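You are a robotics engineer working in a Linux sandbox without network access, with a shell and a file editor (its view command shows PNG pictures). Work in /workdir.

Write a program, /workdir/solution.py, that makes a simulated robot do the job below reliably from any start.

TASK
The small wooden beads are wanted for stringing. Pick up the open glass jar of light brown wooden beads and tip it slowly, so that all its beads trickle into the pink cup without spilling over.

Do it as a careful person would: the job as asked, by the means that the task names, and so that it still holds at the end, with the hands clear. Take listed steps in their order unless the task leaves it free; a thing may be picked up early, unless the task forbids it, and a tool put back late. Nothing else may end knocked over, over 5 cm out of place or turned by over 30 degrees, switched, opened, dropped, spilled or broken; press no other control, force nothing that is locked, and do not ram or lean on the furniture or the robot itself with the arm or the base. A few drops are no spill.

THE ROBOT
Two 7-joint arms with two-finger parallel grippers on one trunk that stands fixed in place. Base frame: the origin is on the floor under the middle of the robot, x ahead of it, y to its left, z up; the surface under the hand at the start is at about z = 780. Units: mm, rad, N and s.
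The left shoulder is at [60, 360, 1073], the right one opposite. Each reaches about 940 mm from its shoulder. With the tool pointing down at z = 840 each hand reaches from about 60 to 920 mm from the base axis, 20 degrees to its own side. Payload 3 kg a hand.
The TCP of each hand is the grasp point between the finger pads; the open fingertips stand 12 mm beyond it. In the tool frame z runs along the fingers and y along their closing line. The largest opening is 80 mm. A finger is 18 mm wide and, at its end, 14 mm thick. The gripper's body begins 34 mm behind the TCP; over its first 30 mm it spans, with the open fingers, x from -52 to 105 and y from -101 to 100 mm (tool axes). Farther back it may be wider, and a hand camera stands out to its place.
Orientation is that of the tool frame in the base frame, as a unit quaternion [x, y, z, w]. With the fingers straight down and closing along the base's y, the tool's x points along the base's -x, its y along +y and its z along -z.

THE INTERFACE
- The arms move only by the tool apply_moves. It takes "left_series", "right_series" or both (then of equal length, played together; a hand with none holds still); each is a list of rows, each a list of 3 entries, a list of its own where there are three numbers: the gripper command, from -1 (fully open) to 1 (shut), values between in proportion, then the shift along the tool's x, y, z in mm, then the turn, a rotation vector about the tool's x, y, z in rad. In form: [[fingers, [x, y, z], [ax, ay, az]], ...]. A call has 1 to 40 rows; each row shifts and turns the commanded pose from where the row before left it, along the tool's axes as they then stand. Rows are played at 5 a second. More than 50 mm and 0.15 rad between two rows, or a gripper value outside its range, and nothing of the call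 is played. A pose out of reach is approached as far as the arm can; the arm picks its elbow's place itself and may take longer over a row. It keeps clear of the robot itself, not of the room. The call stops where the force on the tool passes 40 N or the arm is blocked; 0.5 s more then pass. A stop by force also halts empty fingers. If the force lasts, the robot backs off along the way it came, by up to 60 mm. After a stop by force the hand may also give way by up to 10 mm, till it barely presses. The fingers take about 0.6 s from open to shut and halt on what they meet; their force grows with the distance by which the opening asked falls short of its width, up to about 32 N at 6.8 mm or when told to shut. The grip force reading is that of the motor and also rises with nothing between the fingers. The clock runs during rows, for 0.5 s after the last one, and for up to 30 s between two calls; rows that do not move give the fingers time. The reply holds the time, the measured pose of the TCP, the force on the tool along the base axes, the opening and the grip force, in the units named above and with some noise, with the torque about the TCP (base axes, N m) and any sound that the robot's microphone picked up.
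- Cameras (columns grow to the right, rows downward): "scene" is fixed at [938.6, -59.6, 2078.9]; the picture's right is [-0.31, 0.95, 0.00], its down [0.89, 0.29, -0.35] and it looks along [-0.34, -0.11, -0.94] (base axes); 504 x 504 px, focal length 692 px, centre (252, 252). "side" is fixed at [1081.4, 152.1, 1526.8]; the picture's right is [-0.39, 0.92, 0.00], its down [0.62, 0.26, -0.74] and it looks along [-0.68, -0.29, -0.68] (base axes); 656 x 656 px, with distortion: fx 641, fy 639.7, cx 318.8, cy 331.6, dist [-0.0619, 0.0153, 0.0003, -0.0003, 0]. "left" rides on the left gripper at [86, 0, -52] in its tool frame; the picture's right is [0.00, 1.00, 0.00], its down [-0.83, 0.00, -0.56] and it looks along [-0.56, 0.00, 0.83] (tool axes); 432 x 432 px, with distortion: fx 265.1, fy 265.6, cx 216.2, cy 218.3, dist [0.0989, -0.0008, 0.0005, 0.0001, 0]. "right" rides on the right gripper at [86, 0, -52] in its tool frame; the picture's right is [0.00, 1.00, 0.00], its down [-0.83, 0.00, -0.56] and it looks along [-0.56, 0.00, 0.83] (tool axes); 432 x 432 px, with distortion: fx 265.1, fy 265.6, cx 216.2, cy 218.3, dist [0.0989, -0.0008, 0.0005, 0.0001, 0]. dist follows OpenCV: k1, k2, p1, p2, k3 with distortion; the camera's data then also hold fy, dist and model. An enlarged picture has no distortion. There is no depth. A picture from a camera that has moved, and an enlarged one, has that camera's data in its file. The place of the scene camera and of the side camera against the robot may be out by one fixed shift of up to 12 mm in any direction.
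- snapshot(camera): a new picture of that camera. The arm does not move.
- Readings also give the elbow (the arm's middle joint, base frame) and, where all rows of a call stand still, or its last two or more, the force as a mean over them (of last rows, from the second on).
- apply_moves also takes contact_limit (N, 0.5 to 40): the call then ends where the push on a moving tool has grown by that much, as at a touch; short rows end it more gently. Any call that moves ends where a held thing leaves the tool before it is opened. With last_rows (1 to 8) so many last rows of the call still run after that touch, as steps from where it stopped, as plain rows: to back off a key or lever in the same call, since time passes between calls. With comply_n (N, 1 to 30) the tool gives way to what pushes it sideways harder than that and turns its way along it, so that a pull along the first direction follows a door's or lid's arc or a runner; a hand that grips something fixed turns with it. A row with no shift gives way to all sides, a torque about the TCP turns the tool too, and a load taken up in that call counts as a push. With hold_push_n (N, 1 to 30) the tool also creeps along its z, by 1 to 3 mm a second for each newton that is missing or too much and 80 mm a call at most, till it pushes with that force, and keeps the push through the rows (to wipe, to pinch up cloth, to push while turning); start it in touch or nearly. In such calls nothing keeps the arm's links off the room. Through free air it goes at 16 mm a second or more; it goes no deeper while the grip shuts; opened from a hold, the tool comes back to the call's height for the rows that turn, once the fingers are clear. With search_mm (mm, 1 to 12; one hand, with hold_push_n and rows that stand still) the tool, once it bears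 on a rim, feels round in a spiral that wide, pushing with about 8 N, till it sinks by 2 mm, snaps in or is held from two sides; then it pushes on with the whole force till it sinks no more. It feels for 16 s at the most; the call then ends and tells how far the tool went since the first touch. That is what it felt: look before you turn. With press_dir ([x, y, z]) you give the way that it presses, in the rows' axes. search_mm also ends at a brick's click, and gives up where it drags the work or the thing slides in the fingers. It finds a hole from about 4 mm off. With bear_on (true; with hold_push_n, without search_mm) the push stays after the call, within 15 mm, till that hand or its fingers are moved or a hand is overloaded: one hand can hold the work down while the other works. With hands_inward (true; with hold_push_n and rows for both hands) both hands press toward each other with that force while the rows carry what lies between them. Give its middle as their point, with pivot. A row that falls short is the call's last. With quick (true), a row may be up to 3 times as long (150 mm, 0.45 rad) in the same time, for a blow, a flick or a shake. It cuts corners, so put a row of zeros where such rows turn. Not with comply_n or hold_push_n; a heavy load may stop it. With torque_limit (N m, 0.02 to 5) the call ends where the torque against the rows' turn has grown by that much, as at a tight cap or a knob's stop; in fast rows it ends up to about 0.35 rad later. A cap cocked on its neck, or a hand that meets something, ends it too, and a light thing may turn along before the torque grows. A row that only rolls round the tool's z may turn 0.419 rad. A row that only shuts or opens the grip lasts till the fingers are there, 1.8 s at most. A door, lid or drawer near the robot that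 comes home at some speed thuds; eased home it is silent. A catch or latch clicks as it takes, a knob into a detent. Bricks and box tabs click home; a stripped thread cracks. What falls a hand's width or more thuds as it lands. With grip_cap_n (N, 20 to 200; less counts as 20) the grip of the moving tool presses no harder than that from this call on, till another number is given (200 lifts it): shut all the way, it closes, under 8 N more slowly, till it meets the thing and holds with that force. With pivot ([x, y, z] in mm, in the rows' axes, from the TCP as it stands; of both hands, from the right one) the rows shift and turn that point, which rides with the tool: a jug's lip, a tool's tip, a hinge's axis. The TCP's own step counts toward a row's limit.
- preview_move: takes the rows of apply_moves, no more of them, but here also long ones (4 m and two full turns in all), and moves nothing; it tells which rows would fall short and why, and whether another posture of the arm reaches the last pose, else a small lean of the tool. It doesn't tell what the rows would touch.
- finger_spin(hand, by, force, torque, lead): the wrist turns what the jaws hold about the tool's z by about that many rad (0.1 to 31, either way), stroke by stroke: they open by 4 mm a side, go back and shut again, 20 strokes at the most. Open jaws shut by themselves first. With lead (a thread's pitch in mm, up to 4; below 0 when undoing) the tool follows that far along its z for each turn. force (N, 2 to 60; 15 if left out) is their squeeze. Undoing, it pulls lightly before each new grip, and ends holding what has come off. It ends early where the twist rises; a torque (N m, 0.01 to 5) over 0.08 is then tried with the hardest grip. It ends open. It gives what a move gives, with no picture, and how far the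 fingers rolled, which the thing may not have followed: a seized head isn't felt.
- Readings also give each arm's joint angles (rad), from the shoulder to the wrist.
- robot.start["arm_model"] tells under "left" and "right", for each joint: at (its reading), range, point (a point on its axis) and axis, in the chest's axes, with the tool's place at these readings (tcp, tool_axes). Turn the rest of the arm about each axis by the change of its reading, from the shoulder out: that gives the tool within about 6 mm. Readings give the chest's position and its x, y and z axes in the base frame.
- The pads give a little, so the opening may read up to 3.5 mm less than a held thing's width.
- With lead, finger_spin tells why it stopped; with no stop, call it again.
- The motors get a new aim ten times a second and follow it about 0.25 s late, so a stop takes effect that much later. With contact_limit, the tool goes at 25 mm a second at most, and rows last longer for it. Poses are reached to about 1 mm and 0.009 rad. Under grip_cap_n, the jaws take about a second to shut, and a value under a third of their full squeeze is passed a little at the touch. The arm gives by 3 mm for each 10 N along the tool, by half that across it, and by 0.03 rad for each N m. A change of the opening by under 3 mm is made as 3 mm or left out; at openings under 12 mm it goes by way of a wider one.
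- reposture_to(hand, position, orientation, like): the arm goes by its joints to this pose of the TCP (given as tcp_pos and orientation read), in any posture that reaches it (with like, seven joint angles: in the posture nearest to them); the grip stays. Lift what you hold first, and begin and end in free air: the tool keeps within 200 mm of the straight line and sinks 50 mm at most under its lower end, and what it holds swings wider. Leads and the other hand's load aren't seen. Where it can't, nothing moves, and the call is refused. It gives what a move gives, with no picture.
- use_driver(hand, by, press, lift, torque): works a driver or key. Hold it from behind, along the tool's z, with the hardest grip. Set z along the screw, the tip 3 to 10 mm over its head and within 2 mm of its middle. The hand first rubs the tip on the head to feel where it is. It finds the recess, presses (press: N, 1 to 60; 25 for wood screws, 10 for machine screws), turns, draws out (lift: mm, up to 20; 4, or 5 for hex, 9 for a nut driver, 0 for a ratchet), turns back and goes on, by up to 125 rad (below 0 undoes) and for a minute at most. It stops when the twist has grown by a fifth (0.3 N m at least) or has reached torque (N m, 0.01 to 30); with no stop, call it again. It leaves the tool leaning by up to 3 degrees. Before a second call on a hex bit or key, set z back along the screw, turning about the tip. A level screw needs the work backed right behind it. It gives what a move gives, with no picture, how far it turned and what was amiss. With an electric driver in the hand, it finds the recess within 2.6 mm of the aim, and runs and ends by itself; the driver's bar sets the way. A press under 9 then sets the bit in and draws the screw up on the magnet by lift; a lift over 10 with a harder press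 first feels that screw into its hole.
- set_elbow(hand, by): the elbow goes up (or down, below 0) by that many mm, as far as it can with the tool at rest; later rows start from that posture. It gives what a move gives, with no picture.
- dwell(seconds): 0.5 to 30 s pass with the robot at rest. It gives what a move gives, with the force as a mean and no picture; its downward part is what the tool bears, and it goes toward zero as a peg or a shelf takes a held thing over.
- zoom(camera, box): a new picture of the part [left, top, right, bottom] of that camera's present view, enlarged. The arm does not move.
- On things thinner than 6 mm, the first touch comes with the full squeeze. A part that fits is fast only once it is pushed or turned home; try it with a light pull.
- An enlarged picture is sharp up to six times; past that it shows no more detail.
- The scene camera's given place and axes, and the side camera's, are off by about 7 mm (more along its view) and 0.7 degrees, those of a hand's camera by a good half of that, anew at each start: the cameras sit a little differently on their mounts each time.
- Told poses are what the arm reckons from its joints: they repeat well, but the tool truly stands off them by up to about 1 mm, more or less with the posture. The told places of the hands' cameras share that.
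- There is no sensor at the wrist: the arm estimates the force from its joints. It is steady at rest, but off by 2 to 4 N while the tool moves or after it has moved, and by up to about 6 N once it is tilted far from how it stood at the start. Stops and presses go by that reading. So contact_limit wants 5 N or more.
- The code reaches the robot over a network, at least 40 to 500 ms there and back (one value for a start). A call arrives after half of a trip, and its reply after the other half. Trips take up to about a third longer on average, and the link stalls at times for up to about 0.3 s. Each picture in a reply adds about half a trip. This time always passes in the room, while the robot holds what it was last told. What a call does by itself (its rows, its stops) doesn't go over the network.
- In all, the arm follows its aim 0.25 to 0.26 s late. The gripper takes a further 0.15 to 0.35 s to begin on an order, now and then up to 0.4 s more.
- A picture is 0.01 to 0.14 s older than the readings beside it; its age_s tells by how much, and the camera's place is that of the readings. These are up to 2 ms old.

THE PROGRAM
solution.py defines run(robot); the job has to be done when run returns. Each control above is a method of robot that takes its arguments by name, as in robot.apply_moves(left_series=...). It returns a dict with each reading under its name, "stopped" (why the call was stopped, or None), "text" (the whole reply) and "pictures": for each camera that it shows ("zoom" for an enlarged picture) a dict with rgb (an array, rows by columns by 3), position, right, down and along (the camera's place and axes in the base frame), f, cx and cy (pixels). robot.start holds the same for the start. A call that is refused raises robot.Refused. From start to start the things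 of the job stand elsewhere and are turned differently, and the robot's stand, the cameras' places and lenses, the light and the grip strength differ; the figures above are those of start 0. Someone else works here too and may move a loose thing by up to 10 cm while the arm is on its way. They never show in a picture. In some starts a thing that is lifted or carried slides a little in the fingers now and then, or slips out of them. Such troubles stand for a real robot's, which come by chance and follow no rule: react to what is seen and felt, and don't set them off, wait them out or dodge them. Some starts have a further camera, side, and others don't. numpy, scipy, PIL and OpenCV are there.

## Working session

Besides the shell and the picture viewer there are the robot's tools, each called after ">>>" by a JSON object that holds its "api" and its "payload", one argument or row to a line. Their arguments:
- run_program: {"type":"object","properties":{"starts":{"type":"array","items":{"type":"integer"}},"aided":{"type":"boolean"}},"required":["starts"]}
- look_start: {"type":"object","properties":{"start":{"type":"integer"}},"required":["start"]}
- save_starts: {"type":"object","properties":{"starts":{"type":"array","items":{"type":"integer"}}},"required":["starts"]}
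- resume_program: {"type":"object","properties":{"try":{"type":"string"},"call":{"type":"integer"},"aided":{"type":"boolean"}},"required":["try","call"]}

Start 0 reads:
clock: 0.0
left_tcp_pos: [570.3, 127.5, 1159.1]
left_orientation: [0.001, 1.0, 0.0, 0.0]
left_ft_force: [0.0, 0.0, 0.0]
left_moment: [0.0, 0.0, 0.0]
left_gripper_width: 80.0
left_grip_force: 0.1
left_joint angles: [0.346, -0.005, 0.082, 1.847, 0.0, 1.3, 0.426]
left_elbow: [134.0, 325.9, 1389.1]
right_tcp_pos: [500.0, -336.1, 1194.3]
right_orientation: [0.0, 1.0, 0.0, 0.0]
right_ft_force: [0.0, 0.0, 0.0]
right_moment: [0.0, 0.0, 0.0]
right_gripper_width: 80.0
right_grip_force: 0.0
right_joint angles: [0.021, -0.379, 0.028, 2.15, 0.01, 1.37, 0.044]
right_elbow: [20.0, -359.0, 1397.0]
chest position: [0.1, -0.0, 1072.7]
chest axes: [[1.0, 0.0002, 0.0], [-0.0002, 1.0, 0.0], [0.0, 0.0, 1.0]]
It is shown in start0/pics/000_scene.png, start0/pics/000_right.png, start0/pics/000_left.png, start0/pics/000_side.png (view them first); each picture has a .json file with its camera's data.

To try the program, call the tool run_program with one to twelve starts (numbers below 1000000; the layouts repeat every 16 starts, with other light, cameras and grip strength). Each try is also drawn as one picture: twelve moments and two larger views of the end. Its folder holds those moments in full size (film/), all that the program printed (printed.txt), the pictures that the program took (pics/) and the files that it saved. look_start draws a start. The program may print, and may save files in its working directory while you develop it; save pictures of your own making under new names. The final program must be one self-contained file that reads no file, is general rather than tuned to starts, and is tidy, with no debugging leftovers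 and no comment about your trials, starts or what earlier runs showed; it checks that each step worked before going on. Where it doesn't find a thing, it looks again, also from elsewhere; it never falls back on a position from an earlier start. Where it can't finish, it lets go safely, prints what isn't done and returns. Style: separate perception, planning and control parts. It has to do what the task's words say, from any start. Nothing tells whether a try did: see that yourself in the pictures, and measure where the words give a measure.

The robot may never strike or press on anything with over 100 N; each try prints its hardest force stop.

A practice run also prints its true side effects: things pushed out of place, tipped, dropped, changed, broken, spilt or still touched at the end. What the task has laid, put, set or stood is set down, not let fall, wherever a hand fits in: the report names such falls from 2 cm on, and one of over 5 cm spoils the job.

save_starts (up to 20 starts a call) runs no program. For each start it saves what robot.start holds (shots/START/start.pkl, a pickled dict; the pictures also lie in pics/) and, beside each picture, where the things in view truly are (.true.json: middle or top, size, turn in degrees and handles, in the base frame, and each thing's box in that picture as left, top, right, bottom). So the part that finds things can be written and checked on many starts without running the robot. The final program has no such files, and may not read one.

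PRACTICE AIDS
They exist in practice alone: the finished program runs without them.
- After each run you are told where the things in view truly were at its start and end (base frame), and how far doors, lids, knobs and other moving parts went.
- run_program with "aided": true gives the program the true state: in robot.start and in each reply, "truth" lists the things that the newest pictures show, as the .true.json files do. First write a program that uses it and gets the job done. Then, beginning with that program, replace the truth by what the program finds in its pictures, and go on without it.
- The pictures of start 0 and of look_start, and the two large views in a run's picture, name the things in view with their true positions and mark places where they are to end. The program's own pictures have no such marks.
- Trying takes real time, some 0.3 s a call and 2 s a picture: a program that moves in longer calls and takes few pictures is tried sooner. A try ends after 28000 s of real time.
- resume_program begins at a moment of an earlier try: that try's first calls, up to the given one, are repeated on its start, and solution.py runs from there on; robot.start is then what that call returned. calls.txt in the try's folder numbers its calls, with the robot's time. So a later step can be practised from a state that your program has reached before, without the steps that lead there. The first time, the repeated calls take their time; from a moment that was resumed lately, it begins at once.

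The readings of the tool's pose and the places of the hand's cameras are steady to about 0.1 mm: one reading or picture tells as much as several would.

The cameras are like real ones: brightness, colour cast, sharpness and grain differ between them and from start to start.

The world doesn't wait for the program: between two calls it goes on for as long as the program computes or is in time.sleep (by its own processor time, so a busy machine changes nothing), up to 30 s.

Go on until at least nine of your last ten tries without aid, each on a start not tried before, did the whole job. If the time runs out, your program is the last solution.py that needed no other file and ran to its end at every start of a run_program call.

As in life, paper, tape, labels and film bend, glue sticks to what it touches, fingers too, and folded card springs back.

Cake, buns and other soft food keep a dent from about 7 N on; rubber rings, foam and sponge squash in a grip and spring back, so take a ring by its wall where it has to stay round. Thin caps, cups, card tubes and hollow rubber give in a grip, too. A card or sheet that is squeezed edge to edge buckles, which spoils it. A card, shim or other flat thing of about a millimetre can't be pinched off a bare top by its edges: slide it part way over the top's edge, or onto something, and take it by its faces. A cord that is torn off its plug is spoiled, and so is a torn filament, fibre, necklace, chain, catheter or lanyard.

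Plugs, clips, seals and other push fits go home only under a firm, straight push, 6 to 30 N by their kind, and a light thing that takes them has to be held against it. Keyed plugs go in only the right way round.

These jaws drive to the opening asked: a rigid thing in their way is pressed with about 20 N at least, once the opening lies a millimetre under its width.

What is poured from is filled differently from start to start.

```bash
cd /workdir; ls -laR . | head -50; cat start0/pics/*.json; nproc; free -g; python3 -c "import cv2, scipy, numpy; print(cv2.__version__, scipy.__version__, numpy.__version__)"
```

```text
.:
total 16
drwxr-xr-x  4 agent agent 4096 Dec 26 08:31 .
drwxr-xr-x 22 root  root  4096 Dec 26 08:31 ..
drwxr-xr-x  2 agent agent 4096 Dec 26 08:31 pics
drwxr-xr-x  3 agent agent 4096 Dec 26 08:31 start0

./pics:
total 8
drwxr-xr-x 2 agent agent 4096 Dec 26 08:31 .
drwxr-xr-x 4 agent agent 4096 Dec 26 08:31 ..

./start0:
total 12
drwxr-xr-x 3 agent agent 4096 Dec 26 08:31 .
drwxr-xr-x 4 agent agent 4096 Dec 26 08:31 ..
drwxr-xr-x 2 agent agent 4096 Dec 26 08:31 pics

./start0/pics:
total 1552
drwxr-xr-x 2 agent agent   4096 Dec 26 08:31 .
drwxr-xr-x 3 agent agent   4096 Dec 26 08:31 ..
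-rw-r--r-- 1 agent agent    273 Jan  1  1970 000_left.json
-rw-r--r-- 1 agent agent 290403 Jan  1  1970 000_left.png
-rw-r--r-- 1 agent agent    273 Jan  1  1970 000_right.json
-rw-r--r-- 1 agent agent 284961 Jan  1  1970 000_right.png
-rw-r--r-- 1 agent agent    192 Jan  1  1970 000_scene.json
-rw-r--r-- 1 agent agent 443307 Jan  1  1970 000_scene.png
-rw-r--r-- 1 agent agent    276 Jan  1  1970 000_side.json
-rw-r--r-- 1 agent agent 537903 Jan  1  1970 000_side.png
{"position": [484.2, 127.8, 1211.3], "right": [0.0014, 1.0, -0.0001], "down": [0.8271, -0.0011, 0.5621], "along": [0.5621, -0.0008, -0.8271], "f": 265.1, "cx": 216.2, "cy": 218.3, "fy": 265.6, "dist": [0.0989, -0.0008, 0.0005, 0.0001, 0], "model": "radial", "age_s": 0.031}{"position": [412.9, -336.3, 1246.3], "right": [-0.0004, 1.0, -0.001], "down": [0.8268, 0.0009, 0.5625], "along": [0.5625, -0.0007, -0.8268], "f": 265.1, "cx": 216.2, "cy": 218.3, "fy": 265.6, "dist": [0.0989, -0.0008, 0.0005, 0.0001, 0], "model": "radial", "age_s": 0.025}{"position": [938.6, -59.6, 2078.9], "right": [-0.3061, 0.952, 0.0], "down": [0.8907, 0.2864, -0.353], "along": [-0.336, -0.108, -0.9356], "f": 692.4, "cx": 252.0, "cy": 252.0, "age_s": 0.052}{"position": [1081.4, 152.1, 1526.8], "right": [-0.3899, 0.9209, 0.0], "down": [0.6237, 0.2641, -0.7357], "along": [-0.6775, -0.2869, -0.6773], "f": 641.0, "cx": 318.8, "cy": 331.6, "fy": 639.7, "dist": [-0.0619, 0.0153, 0.0003, -0.0003, 0], "model": "radial", "age_s": 0.049}2
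               total        used        free      shared  buff/cache   available
Mem:               3           0           3           0           0           3
Swap:              0           0           0
4.12.0 1.16.1 2.3.5
```

View /workdir/start0/pics/000_scene.png

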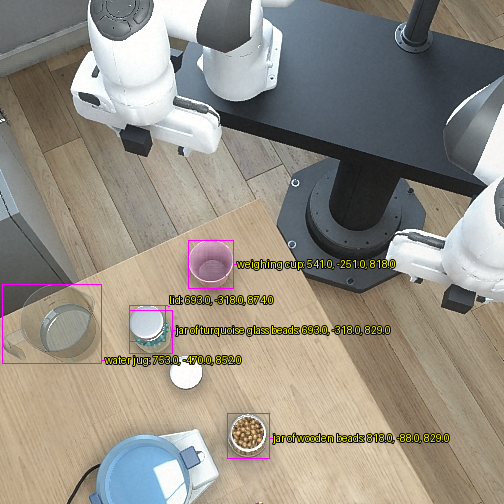

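View /workdir/start0/pics/000_side.png

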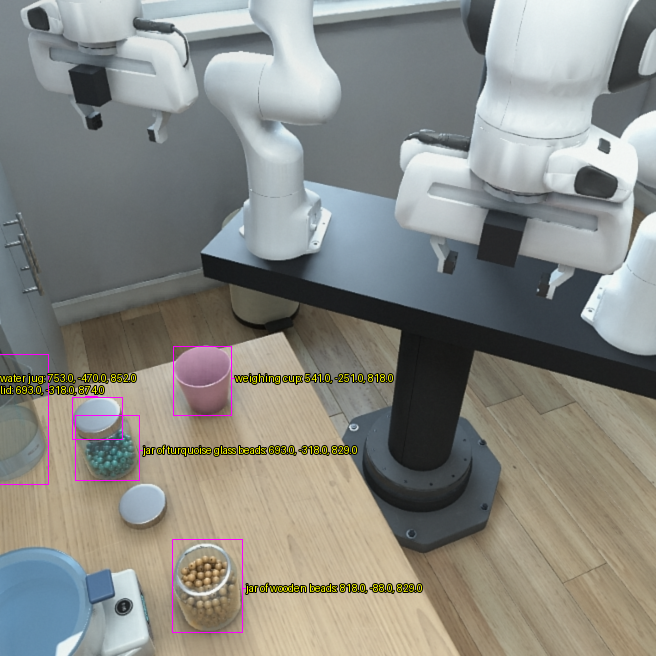

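View /workdir/start0/pics/000_left.png

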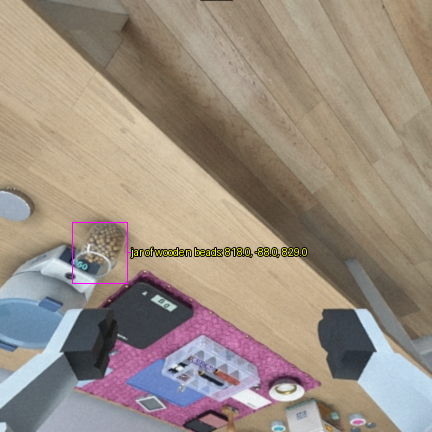

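View /workdir/start0/pics/000_right.png

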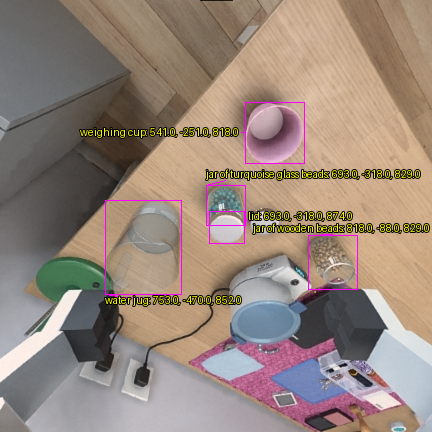

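>>> {"api": "save_starts", "payload": {
  "starts": [0,1,2,3,4,5,6,7,8,9,10,11,12,13,14,15]
}}

```text
shots/0: start.pkl, pics/000_scene.true.json, pics/000_right.true.json, pics/000_left.true.json, pics/000_side.true.json
shots/1: start.pkl, pics/000_scene.true.json, pics/000_right.true.json, pics/000_left.true.json, pics/000_side.true.json
shots/2: start.pkl, pics/000_scene.true.json, pics/000_right.true.json, pics/000_left.true.json, pics/000_side.true.json
shots/3: start.pkl, pics/000_scene.true.json, pics/000_right.true.json, pics/000_left.true.json, pics/000_side.true.json
shots/4: start.pkl, pics/000_scene.true.json, pics/000_right.true.json, pics/000_left.true.json
shots/5: start.pkl, pics/000_scene.true.json, pics/000_right.true.json, pics/000_left.true.json
shots/6: start.pkl, pics/000_scene.true.json, pics/000_right.true.json, pics/000_left.true.json, pics/000_side.true.json
shots/7: start.pkl, pics/000_scene.true.json, pics/000_right.true.json, pics/000_left.true.json, pics/000_side.true.json
shots/8: start.pkl, pics/000_scene.true.json, pics/000_right.true.json, pics/000_left.true.json, pics/000_side.true.json
shots/9: start.pkl, pics/000_scene.true.json, pics/000_right.true.json, pics/000_left.true.json, pics/000_side.true.json
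shots/10: start.pkl, pics/000_scene.true.json, pics/000_right.true.json, pics/000_left.true.json, pics/000_side.true.json
shots/11: start.pkl, pics/000_scene.true.json, pics/000_right.true.json, pics/000_left.true.json
shots/12: start.pkl, pics/000_scene.true.json, pics/000_right.true.json, pics/000_left.true.json, pics/000_side.true.json
shots/13: start.pkl, pics/000_scene.true.json, pics/000_right.true.json, pics/000_left.true.json, pics/000_side.true.json
shots/14: start.pkl, pics/000_scene.true.json, pics/000_right.true.json, pics/000_left.true.json, pics/000_side.true.json
shots/15: start.pkl, pics/000_scene.true.json, pics/000_right.true.json, pics/000_left.true.json, pics/000_side.true.json
```

```bash
cd /workdir; ls shots/0 shots/0/pics; cat shots/0/pics/000_scene.true.json; echo; python3 -c "
import pickle
s=pickle.load(open('shots/0/start.pkl','rb'))
for k,v in s.items():
    if k=='pictures':
        for c,p in v.items(): print(c,{a:(b if a!='rgb' else b.shape) for a,b in p.items()})
    else: print(k,v)
"
```

```text
shots/0:
pics
start.pkl

shots/0/pics:
000_left.json
000_left.png
000_left.true.json
000_right.json
000_right.png
000_right.true.json
000_scene.json
000_scene.png
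000_scene.true.json
000_side.json
000_side.png
000_side.true.json
{"time_s": 0.0, "things": [{"name": "jar of wooden beads", "centre": [818.0, -88.0, 829.0], "size": [72.0, 72.0, 98.0], "yaw": -148.0, "tilt": 0, "foot_top_z": [780.0, 878.0], "box": [227, 413, 269, 458]}, {"name": "weighing cup", "centre": [541.0, -251.0, 818.0], "size": [84.0, 82.0, 75.0], "yaw": -90.0, "tilt": 0, "foot_top_z": [780.0, 855.0], "box": [188, 240, 233, 288]}, {"name": "lid", "centre": [693.0, -318.0, 874.0], "size": [61.0, 61.0, 15.0], "yaw": -135.0, "tilt": 0, "foot_top_z": [866.0, 881.0], "box": [129, 305, 165, 341]}, {"name": "jar of turquoise glass beads", "centre": [693.0, -318.0, 829.0], "size": [72.0, 72.0, 98.0], "yaw": -135.0, "tilt": 0, "foot_top_z": [780.0, 878.0], "box": [129, 310, 172, 353]}, {"name": "water jug", "centre": [753.0, -470.0, 852.0], "size": [173.0, 120.0, 145.0], "yaw": -45.0, "tilt": 0, "foot_top_z": [780.0, 925.0], "handles": [[810.0, -527.0, 860.0]], "box": [2, 284, 101, 363]}]}
stopped None
text clock: 0.0
left_tcp_pos: [570.3, 127.5, 1159.1]
left_orientation: [0.001, 1.0, 0.0, 0.0]
left_ft_force: [0.0, 0.0, 0.0]
left_moment: [0.0, 0.0, 0.0]
left_gripper_width: 80.0
left_grip_force: 0.1
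left_joint angles: [0.346, -0.005, 0.082, 1.847, 0.0, 1.3, 0.426]
left_elbow: [134.0, 325.9, 1389.1]
right_tcp_pos: [500.0, -336.1, 1194.3]
right_orientation: [0.0, 1.0, 0.0, 0.0]
right_ft_force: [0.0, 0.0, 0.0]
right_moment: [0.0, 0.0, 0.0]
right_gripper_width: 80.0
right_grip_force: 0.0
right_joint angles: [0.021, -0.379, 0.028, 2.15, 0.01, 1.37, 0.044]
right_elbow: [20.0, -359.0, 1397.0]
chest position: [0.1, -0.0, 1072.7]
chest axes: [[1.0, 0.0002, 0.0], [-0.0002, 1.0, 0.0], [0.0, 0.0, 1.0]]
clock 0.0
left_tcp_pos [570.3, 127.5, 1159.1]
left_orientation [0.001, 1.0, 0.0, 0.0]
left_ft_force [0.0, 0.0, 0.0]
left_moment [0.0, 0.0, 0.0]
left_gripper_width 80.0
left_grip_force 0.1
left_joint angles [0.346, -0.005, 0.082, 1.847, 0.0, 1.3, 0.426]
left_elbow [134.0, 325.9, 1389.1]
right_tcp_pos [500.0, -336.1, 1194.3]
right_orientation [0.0, 1.0, 0.0, 0.0]
right_ft_force [0.0, 0.0, 0.0]
right_moment [0.0, 0.0, 0.0]
right_gripper_width 80.0
right_grip_force 0.0
right_joint angles [0.021, -0.379, 0.028, 2.15, 0.01, 1.37, 0.044]
right_elbow [20.0, -359.0, 1397.0]
chest position [0.1, -0.0, 1072.7]
chest axes [[1.0, 0.0002, 0.0], [-0.0002, 1.0, 0.0], [0.0, 0.0, 1.0]]
scene {'position': array([ 938.6,  -59.6, 2078.9]), 'right': array([-0.3061,  0.952 ,  0.    ]), 'down': array([ 0.8907,  0.2864, -0.353 ]), 'along': array([-0.336 , -0.108 , -0.9356]), 'f': 692.4, 'cx': 252.0, 'cy': 252.0, 'age_s': 0.052, 'rgb': (504, 504, 3)}
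right {'position': array([ 412.9, -336.3, 1246.3]), 'right': array([-4.e-04,  1.e+00, -1.e-03]), 'down': array([0.8268, 0.0009, 0.5625]), 'along': array([ 5.625e-01, -7.000e-04, -8.268e-01]), 'f': 265.1, 'cx': 216.2, 'cy': 218.3, 'fy': 265.6, 'dist': array([ 0.0989, -0.0008,  0.0005,  0.0001,  0.    ]), 'model': 'radial', 'age_s': 0.025, 'rgb': (432, 432, 3)}
left {'position': array([ 484.2,  127.8, 1211.3]), 'right': array([ 1.4e-03,  1.0e+00, -1.0e-04]), 'down': array([ 0.8271, -0.0011,  0.5621]), 'along': array([ 5.621e-01, -8.000e-04, -8.271e-01]), 'f': 265.1, 'cx': 216.2, 'cy': 218.3, 'fy': 265.6, 'dist': array([ 0.0989, -0.0008,  0.0005,  0.0001,  0.    ]), 'model': 'radial', 'age_s': 0.031, 'rgb': (432, 432, 3)}
side {'position': array([1081.4,  152.1, 1526.8]), 'right': array([-0.3899,  0.9209,  0.    ]), 'down': array([ 0.6237,  0.2641, -0.7357]), 'along': array([-0.6775, -0.2869, -0.6773]), 'f': 641.0, 'cx': 318.8, 'cy': 331.6, 'fy': 639.7, 'dist': array([-0.0619,  0.0153,  0.0003, -0.0003,  0.    ]), 'model': 'radial', 'age_s': 0.049, 'rgb': (656, 656, 3)}
arm_model {'left': {'at': [0.34575, -0.00489, 0.08186, 1.84586, -0.00035, 1.30097, 0.42656], 'range': [[-2.86234, 2.86234], [-1.72788, 1.72788], [-2.86234, 2.86234], [0.10472, 3.03687], [-2.86234, 2.86234], [-0.57596, 3.12414], [-3.64774, 2.07694]], 'point': [[60.0, 360.0, 0.0], [60.0, 360.0, 0.0], [58.6, 360.5, 316.0], [133.6, 326.3, 316.4], [490.4, 163.7, 293.4], [490.4, 163.7, 293.4], [570.5, 127.3, 186.3]], 'axis': [[0.0, 0.0, -1.0], [0.3389, 0.9408, 0.0], [0.0046, -0.0016, -1.0], [0.4147, 0.91, 0.0004], [-0.877, 0.3995, 0.267], [0.4147, 0.9099, 0.0007], [0.0002, -0.0008, 1.0]], 'slides': [False, False, False, False, False, False, False], 'tcp': [570.5, 127.4, 86.3], 'tool_axes': [[-1.0, 0.0011, 0.0002],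 [0.0011, 1.0, 0.0008], [-0.0002, 0.0008, -1.0]]}, 'right': {'at': [0.02112, -0.37909, 0.02775, 2.15077, 0.01047, 1.36991, 0.04433], 'range': [[-2.86234, 2.86234], [-1.72788, 1.72788], [-2.86234, 2.86234], [0.10472, 3.03687], [-2.86234, 2.86234], [-0.57596, 3.12414], [-3.64774, 2.07694]], 'point': [[60.0, -360.0, 0.0], [60.0, -360.0, 0.0], [-56.9, -362.5, 293.6], [19.6, -358.6, 324.1], [411.9, -340.1, 328.3], [411.9, -340.1, 328.3], [499.9, -336.2, 221.3]], 'axis': [[0.0, 0.0, 1.0], [-0.0211, 0.9998, 0.0], [-0.37, -0.0078, 0.929], [-0.0468, 0.9989, -0.0103], [0.9789, 0.0439, -0.1996], [-0.0448, 0.999, 0.0], [0.0, 0.0, -1.0]], 'slides': [False, False, False, False, False, False, False], 'tcp': [499.9, -336.2, 121.3], 'tool_axes': [[-1.0, -0.0005, 0.0], [-0.0005, 1.0, 0.0], [0.0, 0.0, -1.0]]}}
```

```bash
cd /workdir; cat > /tmp/a.py <<'E'
import pickle,json,glob,numpy as np
from PIL import Image
for i in range(16):
    s=pickle.load(open(f'shots/{i}/start.pkl','rb'))
    print(i, s['left_tcp_pos'], s['left_orientation'], s['right_tcp_pos'], s['right_orientation'], s['chest position'] if 'chest position' in s else '', {c:(p['rgb'].shape[0], p['f'], np.round(p['position'])) for c,p in s['pictures'].items() if c in('scene','side')})
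    seen={}
    for f in glob.glob(f'shots/{i}/pics/*.true.json'):
        t=json.load(open(f))
        if isinstance(t,dict): t=t.get('things',t)
        for o in t:
            seen[o['name']]=o
    for n,o in seen.items(): print('    ',{k:v for k,v in o.items() if k!='box'})
E
python3 /tmp/a.py
```

```text
0 [570.3, 127.5, 1159.1] [0.001, 1.0, 0.0, 0.0] [500.0, -336.1, 1194.3] [0.0, 1.0, 0.0, 0.0] [0.1, -0.0, 1072.7] {'scene': (504, 692.4, array([ 939.,  -60., 2079.])), 'side': (656, 641.0, array([1081.,  152., 1527.]))}
     {'name': 'jar of wooden beads', 'centre': [818.0, -88.0, 829.0], 'size': [72.0, 72.0, 98.0], 'yaw': -148.0, 'tilt': 0, 'foot_top_z': [780.0, 878.0]}
     {'name': 'weighing cup', 'centre': [541.0, -251.0, 818.0], 'size': [84.0, 82.0, 75.0], 'yaw': -90.0, 'tilt': 0, 'foot_top_z': [780.0, 855.0]}
     {'name': 'lid', 'centre': [693.0, -318.0, 874.0], 'size': [61.0, 61.0, 15.0], 'yaw': -135.0, 'tilt': 0, 'foot_top_z': [866.0, 881.0]}
     {'name': 'jar of turquoise glass beads', 'centre': [693.0, -318.0, 829.0], 'size': [72.0, 72.0, 98.0], 'yaw': -135.0, 'tilt': 0, 'foot_top_z': [780.0, 878.0]}
     {'name': 'water jug', 'centre': [753.0, -470.0, 852.0], 'size': [173.0, 120.0, 145.0], 'yaw': -45.0, 'tilt': 0, 'foot_top_z': [780.0, 925.0], 'handles': [[810.0, -527.0, 860.0]]}
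1 [623.0, 247.4, 1139.7] [0.0, 1.0, 0.0, 0.001] [624.1, -227.1, 1154.2] [0.0, 1.0, 0.0, 0.0] [0.1, 0.0, 1073.1] {'scene': (504, 692.4, array([ 464.,   38., 1752.])), 'side': (656, 631.7, array([ 894.,  492., 1550.]))}
     {'name': 'jar of wooden beads', 'centre': [782.0, 178.0, 829.0], 'size': [72.0, 72.0, 98.0], 'yaw': 86.0, 'tilt': 0, 'foot_top_z': [780.0, 878.0]}
     {'name': 'weighing cup', 'centre': [666.0, -105.0, 818.0], 'size': [84.0, 82.0, 75.0], 'yaw': -46.0, 'tilt': 0, 'foot_top_z': [780.0, 855.0]}
     {'name': 'lid', 'centre': [707.0, -198.0, 787.0], 'size': [61.0, 61.0, 15.0], 'yaw': -135.0, 'tilt': 0, 'foot_top_z': [780.0, 795.0]}
     {'name': 'jar of turquoise glass beads', 'centre': [658.0, -283.0, 829.0], 'size': [72.0, 72.0, 98.0], 'yaw': -135.0, 'tilt': 0, 'foot_top_z': [780.0, 878.0]}
     {'name': 'water jug', 'centre': [718.0, -435.0, 852.0], 'size': [173.0, 120.0, 145.0], 'yaw': -45.0, 'tilt': 0, 'foot_top_z': [780.0, 925.0], 'handles': [[775.0, -492.0, 860.0]]}
     {'name': 'lid of the ultrasonic cleaner', 'centre': [911.0, -190.0, 890.0], 'handles': [[849.0, -128.0, 890.0]], 'moves': 'turns', 'axis': [0.71, 0.71, 0.0], 'pivot': [969.0, -248.0, 891.0], 'now': -0.0, 'shut_open': [0.0, 102.0]}
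     {'name': 'start key of the ultrasonic cleaner', 'centre': [844.0, -122.0, 831.0], 'handles': [[844.0, -122.0, 832.0]], 'moves': 'slides', 'axis': [0.0, 0.0, -1.0], 'now': -0.0, 'shut_open': [0.0, 2.0]}
     {'name': 'ultrasonic cleaner', 'centre': [902.0, -181.0, 833.0], 'size': [152.0, 204.0, 107.0], 'yaw': -135.0, 'tilt': 0, 'foot_top_z': [780.0, 887.0]}
2 [516.9, 314.4, 1162.1] [0.0, 1.0, 0.0, 0.0] [651.8, -230.3, 1222.1] [0.0, 1.0, 0.0, 0.0] [0.0, 0.1, 1073.0] {'scene': (504, 505.7, array([ 457.,   52., 1832.])), 'side': (656, 832.1, array([ 960.,  -88., 2115.]))}
     {'name': 'jar of wooden beads', 'centre': [776.0, 214.0, 829.0], 'size': [72.0, 72.0, 98.0], 'yaw': -46.0, 'tilt': 0, 'foot_top_z': [780.0, 878.0]}
     {'name': 'weighing cup', 'centre': [506.0, -101.0, 818.0], 'size': [84.0, 82.0, 75.0], 'yaw': 49.0, 'tilt': 0, 'foot_top_z': [780.0, 855.0]}
     {'name': 'lid', 'centre': [742.0, -163.0, 787.0], 'size': [61.0, 61.0, 15.0], 'yaw': -135.0, 'tilt': 0, 'foot_top_z': [780.0, 795.0]}
     {'name': 'jar of turquoise glass beads', 'centre': [693.0, -247.0, 829.0], 'size': [72.0, 72.0, 98.0], 'yaw': -135.0, 'tilt': 0, 'foot_top_z': [780.0, 878.0]}
     {'name': 'water jug', 'centre': [753.0, -400.0, 852.0], 'size': [173.0, 120.0, 145.0], 'yaw': -45.0, 'tilt': 0, 'foot_top_z': [780.0, 925.0], 'handles': [[810.0, -456.0, 860.0]]}
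3 [465.2, 218.2, 1198.2] [0.0, 1.0, 0.0, 0.0] [512.9, -179.0, 1194.9] [0.001, 1.0, 0.001, 0.0] [-0.1, -0.1, 1072.9] {'scene': (504, 503.4, array([ 785.,   19., 1781.])), 'side': (656, 832.1, array([1171.,  543., 1830.]))}
     {'name': 'jar of wooden beads', 'centre': [846.0, 88.0, 829.0], 'size': [72.0, 72.0, 98.0], 'yaw': 37.0, 'tilt': 0, 'foot_top_z': [780.0, 878.0]}
     {'name': 'weighing cup', 'centre': [522.0, -105.0, 818.0], 'size': [84.0, 82.0, 75.0], 'yaw': -60.0, 'tilt': 0, 'foot_top_z': [780.0, 855.0]}
     {'name': 'lid', 'centre': [693.0, -247.0, 874.0], 'size': [61.0, 61.0, 15.0], 'yaw': -135.0, 'tilt': 0, 'foot_top_z': [866.0, 881.0]}
     {'name': 'jar of turquoise glass beads', 'centre': [693.0, -247.0, 829.0], 'size': [72.0, 72.0, 98.0], 'yaw': -135.0, 'tilt': 0, 'foot_top_z': [780.0, 878.0]}
4 [528.9, 241.5, 1219.9] [-0.001, 1.0, 0.0, 0.0] [502.9, -175.1, 1179.9] [-0.001, 1.0, 0.0, 0.0] [0.1, 0.0, 1073.1] {'scene': (504, 508.2, array([ 571.,   84., 1800.]))}
     {'name': 'jar of wooden beads', 'centre': [658.0, 174.0, 829.0], 'size': [72.0, 72.0, 98.0], 'yaw': 162.0, 'tilt': 0, 'foot_top_z': [780.0, 878.0]}
     {'name': 'weighing cup', 'centre': [453.0, -106.0, 818.0], 'size': [84.0, 82.0, 75.0], 'yaw': 1.0, 'tilt': 0, 'foot_top_z': [780.0, 855.0]}
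     {'name': 'lid', 'centre': [636.0, -198.0, 787.0], 'size': [61.0, 61.0, 15.0], 'yaw': -135.0, 'tilt': 0, 'foot_top_z': [780.0, 795.0]}
     {'name': 'jar of turquoise glass beads', 'centre': [587.0, -283.0, 829.0], 'size': [72.0, 72.0, 98.0], 'yaw': -135.0, 'tilt': 0, 'foot_top_z': [780.0, 878.0]}
     {'name': 'water jug', 'centre': [647.0, -435.0, 852.0], 'size': [173.0, 120.0, 145.0], 'yaw': -45.0, 'tilt': 0, 'foot_top_z': [780.0, 925.0], 'handles': [[704.0, -492.0, 860.0]]}
     {'name': 'start key of the ultrasonic cleaner', 'centre': [773.0, -122.0, 831.0], 'handles': [[773.0, -122.0, 832.0]], 'moves': 'slides', 'axis': [0.0, 0.0, -1.0], 'now': -0.0, 'shut_open': [0.0, 2.0]}
     {'name': 'lid of the ultrasonic cleaner', 'centre': [841.0, -190.0, 890.0], 'handles': [[779.0, -128.0, 890.0]], 'moves': 'turns', 'axis': [0.71, 0.71, 0.0], 'pivot': [899.0, -248.0, 891.0], 'now': -0.0, 'shut_open': [0.0, 102.0]}
5 [606.4, 334.5, 1147.1] [0.0, 1.0, 0.0, 0.0] [571.4, -235.4, 1189.8] [0.0, 1.0, 0.0, 0.0] [-0.0, 0.1, 1073.0] {'scene': (504, 692.4, array([ 410.,  -32., 1757.]))}
     {'name': 'jar of wooden beads', 'centre': [608.0, 91.0, 829.0], 'size': [72.0, 72.0, 98.0], 'yaw': 151.0, 'tilt': 0, 'foot_top_z': [780.0, 878.0]}
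     {'name': 'weighing cup', 'centre': [623.0, -67.0, 818.0], 'size': [84.0, 82.0, 75.0], 'yaw': -48.0, 'tilt': 0, 'foot_top_z': [780.0, 855.0]}
     {'name': 'lid', 'centre': [672.0, -163.0, 787.0], 'size': [61.0, 61.0, 15.0], 'yaw': -135.0, 'tilt': 0, 'foot_top_z': [780.0, 795.0]}
     {'name': 'jar of turquoise glass beads', 'centre': [622.0, -247.0, 829.0], 'size': [72.0, 72.0, 98.0], 'yaw': -135.0, 'tilt': 0, 'foot_top_z': [780.0, 878.0]}
     {'name': 'water jug', 'centre': [682.0, -400.0, 852.0], 'size': [173.0, 120.0, 145.0], 'yaw': -45.0, 'tilt': 0, 'foot_top_z': [780.0, 925.0], 'handles': [[739.0, -456.0, 860.0]]}
     {'name': 'lid of the ultrasonic cleaner', 'centre': [876.0, -155.0, 890.0], 'handles': [[814.0, -93.0, 890.0]], 'moves': 'turns', 'axis': [0.71, 0.71, 0.0], 'pivot': [934.0, -213.0, 891.0], 'now': -0.0, 'shut_open': [0.0, 102.0]}
6 [418.4, 579.0, 1129.2] [0.0, 1.0, 0.0, 0.0] [410.7, -323.7, 1209.9] [0.0, 1.0, -0.001, 0.0] [-0.1, 0.0, 1073.0] {'scene': (504, 692.4, array([ 896.,  253., 2220.])), 'side': (656, 480.2, array([1078.,    0., 1711.]))}
     {'name': 'jar of wooden beads', 'centre': [715.0, -94.0, 829.0], 'size': [72.0, 72.0, 98.0], 'yaw': -175.0, 'tilt': 0, 'foot_top_z': [780.0, 878.0]}
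     {'name': 'weighing cup', 'centre': [556.0, -166.0, 818.0], 'size': [84.0, 82.0, 75.0], 'yaw': -77.0, 'tilt': 0, 'foot_top_z': [780.0, 855.0]}
     {'name': 'lid', 'centre': [622.0, -318.0, 874.0], 'size': [61.0, 61.0, 15.0], 'yaw': -135.0, 'tilt': 0, 'foot_top_z': [866.0, 881.0]}
     {'name': 'jar of turquoise glass beads', 'centre': [622.0, -318.0, 829.0], 'size': [72.0, 72.0, 98.0], 'yaw': -135.0, 'tilt': 0, 'foot_top_z': [780.0, 878.0]}
7 [565.0, 252.8, 1160.4] [0.0, 1.0, 0.0, -0.001] [641.6, -274.4, 1203.6] [0.001, 1.0, 0.001, 0.0] [0.1, 0.1, 1073.0] {'scene': (504, 458.5, array([ 573., -113., 1898.])), 'side': (656, 638.9, array([1194.,  379., 1541.]))}
     {'name': 'jar of wooden beads', 'centre': [817.0, 204.0, 829.0], 'size': [72.0, 72.0, 98.0], 'yaw': 174.0, 'tilt': 0, 'foot_top_z': [780.0, 878.0]}
     {'name': 'weighing cup', 'centre': [454.0, -95.0, 818.0], 'size': [84.0, 82.0, 75.0], 'yaw': 133.0, 'tilt': 0, 'foot_top_z': [780.0, 855.0]}
     {'name': 'lid', 'centre': [742.0, -163.0, 787.0], 'size': [61.0, 61.0, 15.0], 'yaw': -135.0, 'tilt': 0, 'foot_top_z': [780.0, 795.0]}
     {'name': 'jar of turquoise glass beads', 'centre': [693.0, -247.0, 829.0], 'size': [72.0, 72.0, 98.0], 'yaw': -135.0, 'tilt': 0, 'foot_top_z': [780.0, 878.0]}
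     {'name': 'water jug', 'centre': [753.0, -400.0, 852.0], 'size': [173.0, 120.0, 145.0], 'yaw': -45.0, 'tilt': 0, 'foot_top_z': [780.0, 925.0], 'handles': [[810.0, -456.0, 860.0]]}
8 [463.9, 143.0, 1229.5] [-0.001, 1.0, 0.0, 0.001] [495.0, -323.0, 1196.7] [0.0, 1.0, 0.0, 0.0] [-0.1, -0.0, 1073.0] {'scene': (504, 529.5, array([ 771.,    7., 1727.])), 'side': (656, 832.1, array([ 878.,  581., 1837.]))}
     {'name': 'jar of wooden beads', 'centre': [703.0, 0.0, 829.0], 'size': [72.0, 72.0, 98.0], 'yaw': -46.0, 'tilt': 0, 'foot_top_z': [780.0, 878.0]}
     {'name': 'weighing cup', 'centre': [484.0, -142.0, 818.0], 'size': [84.0, 82.0, 75.0], 'yaw': -145.0, 'tilt': 0, 'foot_top_z': [780.0, 855.0]}
     {'name': 'lid', 'centre': [658.0, -283.0, 874.0], 'size': [61.0, 61.0, 15.0], 'yaw': -135.0, 'tilt': 0, 'foot_top_z': [866.0, 881.0]}
     {'name': 'jar of turquoise glass beads', 'centre': [658.0, -283.0, 829.0], 'size': [72.0, 72.0, 98.0], 'yaw': -135.0, 'tilt': 0, 'foot_top_z': [780.0, 878.0]}
     {'name': 'water jug', 'centre': [718.0, -435.0, 852.0], 'size': [173.0, 120.0, 145.0], 'yaw': -45.0, 'tilt': 0, 'foot_top_z': [780.0, 925.0], 'handles': [[775.0, -492.0, 860.0]]}
9 [561.6, 229.8, 1125.6] [0.0, 1.0, 0.0, -0.001] [460.2, -255.8, 1132.5] [0.0, 1.0, 0.0, 0.0] [0.1, -0.1, 1072.8] {'scene': (504, 692.4, array([ 304.,  -59., 1732.])), 'side': (656, 682.2, array([ 952.,   45., 1592.]))}
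     {'name': 'jar of wooden beads', 'centre': [662.0, 71.0, 829.0], 'size': [72.0, 72.0, 98.0], 'yaw': -54.0, 'tilt': 0, 'foot_top_z': [780.0, 878.0]}
     {'name': 'weighing cup', 'centre': [519.0, -146.0, 818.0], 'size': [84.0, 82.0, 75.0], 'yaw': 48.0, 'tilt': 0, 'foot_top_z': [780.0, 855.0]}
     {'name': 'lid', 'centre': [707.0, -127.0, 787.0], 'size': [61.0, 61.0, 15.0], 'yaw': -135.0, 'tilt': 0, 'foot_top_z': [780.0, 795.0]}
     {'name': 'jar of turquoise glass beads', 'centre': [658.0, -212.0, 829.0], 'size': [72.0, 72.0, 98.0], 'yaw': -135.0, 'tilt': 0, 'foot_top_z': [780.0, 878.0]}
     {'name': 'water jug', 'centre': [718.0, -364.0, 852.0], 'size': [173.0, 120.0, 145.0], 'yaw': -45.0, 'tilt': 0, 'foot_top_z': [780.0, 925.0], 'handles': [[775.0, -421.0, 860.0]]}
10 [598.0, 57.1, 1192.0] [0.0, 1.0, 0.0, 0.001] [503.3, -418.1, 1196.6] [0.0, 1.0, 0.0, 0.0] [-0.0, 0.0, 1072.9] {'scene': (504, 579.2, array([ 209., -168., 1760.])), 'side': (656, 776.0, array([ 875., -396., 1652.]))}
     {'name': 'jar of wooden beads', 'centre': [639.0, 13.0, 829.0], 'size': [72.0, 72.0, 98.0], 'yaw': -81.0, 'tilt': 0, 'foot_top_z': [780.0, 878.0]}
     {'name': 'weighing cup', 'centre': [429.0, -290.0, 818.0], 'size': [84.0, 82.0, 75.0], 'yaw': -44.0, 'tilt': 0, 'foot_top_z': [780.0, 855.0]}
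     {'name': 'lid', 'centre': [622.0, -318.0, 874.0], 'size': [61.0, 61.0, 15.0], 'yaw': -135.0, 'tilt': 0, 'foot_top_z': [866.0, 881.0]}
     {'name': 'water jug', 'centre': [682.0, -470.0, 852.0], 'size': [173.0, 120.0, 145.0], 'yaw': -45.0, 'tilt': 0, 'foot_top_z': [780.0, 925.0], 'handles': [[739.0, -527.0, 860.0]]}
     {'name': 'jar of turquoise glass beads', 'centre': [622.0, -318.0, 829.0], 'size': [72.0, 72.0, 98.0], 'yaw': -135.0, 'tilt': 0, 'foot_top_z': [780.0, 878.0]}
11 [610.9, 273.3, 1187.3] [0.001, 1.0, 0.0, -0.001] [496.1, -188.4, 1207.3] [0.001, 1.0, 0.0, 0.0] [-0.0, -0.0, 1073.1] {'scene': (504, 633.5, array([ 489.,  -64., 1754.]))}
     {'name': 'jar of wooden beads', 'centre': [688.0, 53.0, 829.0], 'size': [72.0, 72.0, 98.0], 'yaw': 36.0, 'tilt': 0, 'foot_top_z': [780.0, 878.0]}
     {'name': 'weighing cup', 'centre': [542.0, 1.0, 818.0], 'size': [84.0, 82.0, 75.0], 'yaw': -29.0, 'tilt': 0, 'foot_top_z': [780.0, 855.0]}
     {'name': 'lid', 'centre': [622.0, -247.0, 874.0], 'size': [61.0, 61.0, 15.0], 'yaw': -135.0, 'tilt': 0, 'foot_top_z': [866.0, 881.0]}
     {'name': 'jar of turquoise glass beads', 'centre': [622.0, -247.0, 829.0], 'size': [72.0, 72.0, 98.0], 'yaw': -135.0, 'tilt': 0, 'foot_top_z': [780.0, 878.0]}
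12 [626.2, 197.6, 1165.0] [0.0, 1.0, 0.0, 0.0] [570.1, -332.7, 1227.8] [0.0, 1.0, 0.001, 0.0] [0.1, -0.0, 1073.2] {'scene': (504, 553.5, array([ 865.,   30., 1758.])), 'side': (656, 832.1, array([1301.,  632., 2204.]))}
     {'name': 'jar of wooden beads', 'centre': [767.0, 42.0, 829.0], 'size': [72.0, 72.0, 98.0], 'yaw': 68.0, 'tilt': 0, 'foot_top_z': [780.0, 878.0]}
     {'name': 'weighing cup', 'centre': [580.0, -103.0, 818.0], 'size': [84.0, 82.0, 75.0], 'yaw': 26.0, 'tilt': 0, 'foot_top_z': [780.0, 855.0]}
     {'name': 'lid', 'centre': [658.0, -283.0, 874.0], 'size': [61.0, 61.0, 15.0], 'yaw': -135.0, 'tilt': 0, 'foot_top_z': [866.0, 881.0]}
     {'name': 'water jug', 'centre': [718.0, -435.0, 852.0], 'size': [173.0, 120.0, 145.0], 'yaw': -45.0, 'tilt': 0, 'foot_top_z': [780.0, 925.0], 'handles': [[775.0, -492.0, 860.0]]}
     {'name': 'jar of turquoise glass beads', 'centre': [658.0, -283.0, 829.0], 'size': [72.0, 72.0, 98.0], 'yaw': -135.0, 'tilt': 0, 'foot_top_z': [780.0, 878.0]}
13 [559.6, 183.6, 1218.4] [0.0, 1.0, 0.0, 0.0] [477.3, -268.5, 1136.4] [0.0, 1.0, 0.0, 0.001] [0.2, 0.2, 1073.1] {'scene': (504, 692.4, array([ 946.,  208., 2015.])), 'side': (656, 651.5, array([ 895.,  447., 1475.]))}
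     {'name': 'jar of wooden beads', 'centre': [739.0, 101.0, 829.0], 'size': [72.0, 72.0, 98.0], 'yaw': -36.0, 'tilt': 0, 'foot_top_z': [780.0, 878.0]}
     {'name': 'weighing cup', 'centre': [631.0, -174.0, 818.0], 'size': [84.0, 82.0, 75.0], 'yaw': -1.0, 'tilt': 0, 'foot_top_z': [780.0, 855.0]}
     {'name': 'lid', 'centre': [728.0, -283.0, 874.0], 'size': [61.0, 61.0, 15.0], 'yaw': -135.0, 'tilt': 0, 'foot_top_z': [866.0, 881.0]}
     {'name': 'jar of turquoise glass beads', 'centre': [728.0, -283.0, 829.0], 'size': [72.0, 72.0, 98.0], 'yaw': -135.0, 'tilt': 0, 'foot_top_z': [780.0, 878.0]}
     {'name': 'water jug', 'centre': [788.0, -435.0, 852.0], 'size': [173.0, 120.0, 145.0], 'yaw': -45.0, 'tilt': 0, 'foot_top_z': [780.0, 925.0], 'handles': [[845.0, -492.0, 860.0]]}
14 [524.8, 238.0, 1217.7] [-0.001, 1.0, 0.001, -0.001] [563.8, -267.5, 1136.6] [0.001, 1.0, 0.0, 0.0] [-0.1, 0.1, 1073.1] {'scene': (504, 692.4, array([ 673.,  -36., 1769.])), 'side': (656, 832.1, array([1075.,  765., 1577.]))}
     {'name': 'jar of wooden beads', 'centre': [642.0, 105.0, 829.0], 'size': [72.0, 72.0, 98.0], 'yaw': 57.0, 'tilt': 0, 'foot_top_z': [780.0, 878.0]}
     {'name': 'weighing cup', 'centre': [577.0, -112.0, 818.0], 'size': [84.0, 82.0, 75.0], 'yaw': 87.0, 'tilt': 0, 'foot_top_z': [780.0, 855.0]}
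     {'name': 'lid', 'centre': [707.0, -127.0, 787.0], 'size': [61.0, 61.0, 15.0], 'yaw': -135.0, 'tilt': 0, 'foot_top_z': [780.0, 795.0]}
     {'name': 'jar of turquoise glass beads', 'centre': [658.0, -212.0, 829.0], 'size': [72.0, 72.0, 98.0], 'yaw': -135.0, 'tilt': 0, 'foot_top_z': [780.0, 878.0]}
     {'name': 'water jug', 'centre': [718.0, -364.0, 852.0], 'size': [173.0, 120.0, 145.0], 'yaw': -45.0, 'tilt': 0, 'foot_top_z': [780.0, 925.0], 'handles': [[775.0, -421.0, 860.0]]}
15 [562.9, 131.1, 1181.9] [0.0, 1.0, 0.0, 0.0] [501.4, -268.2, 1143.3] [0.0, 1.0, 0.0, 0.0] [-0.0, 0.1, 1073.0] {'scene': (504, 607.8, array([ 787., -100., 1693.])), 'side': (656, 832.1, array([1407.,  287., 2145.]))}
     {'name': 'jar of wooden beads', 'centre': [663.0, -1.0, 829.0], 'size': [72.0, 72.0, 98.0], 'yaw': -26.0, 'tilt': 0, 'foot_top_z': [780.0, 878.0]}
     {'name': 'weighing cup', 'centre': [532.0, -109.0, 818.0], 'size': [84.0, 82.0, 75.0], 'yaw': 56.0, 'tilt': 0, 'foot_top_z': [780.0, 855.0]}
     {'name': 'lid', 'centre': [707.0, -198.0, 787.0], 'size': [61.0, 61.0, 15.0], 'yaw': -135.0, 'tilt': 0, 'foot_top_z': [780.0, 795.0]}
     {'name': 'jar of turquoise glass beads', 'centre': [658.0, -283.0, 829.0], 'size': [72.0, 72.0, 98.0], 'yaw': -135.0, 'tilt': 0, 'foot_top_z': [780.0, 878.0]}
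     {'name': 'water jug', 'centre': [718.0, -435.0, 852.0], 'size': [173.0, 120.0, 145.0], 'yaw': -45.0, 'tilt': 0, 'foot_top_z': [780.0, 925.0], 'handles': [[775.0, -492.0, 860.0]]}
```

```bash
cd /workdir; mkdir -p view; cat > /tmp/m.py <<'E'
import pickle,numpy as np,cv2
from PIL import Image
for cam in ['scene','side','left','right']:
  for part in range(2):
    ims=[]
    for i in range(part*8,part*8+8):
        s=pickle.load(open(f'shots/{i}/start.pkl','rb'))
        p=s['pictures'].get(cam)
        im=np.zeros((480,480,3),np.uint8) if p is None else cv2.resize(p['rgb'],(480,480),interpolation=cv2.INTER_AREA)
        im=im.copy();cv2.putText(im,str(i),(5,25),0,0.9,(255,0,0),2)
        ims.append(im)
    Image.fromarray(np.vstack([np.hstack(ims[:4]),np.hstack(ims[4:])])).save(f'view/m_{cam}{part}.png')
E
python3 /tmp/m.py
```

```text
(no output)
```

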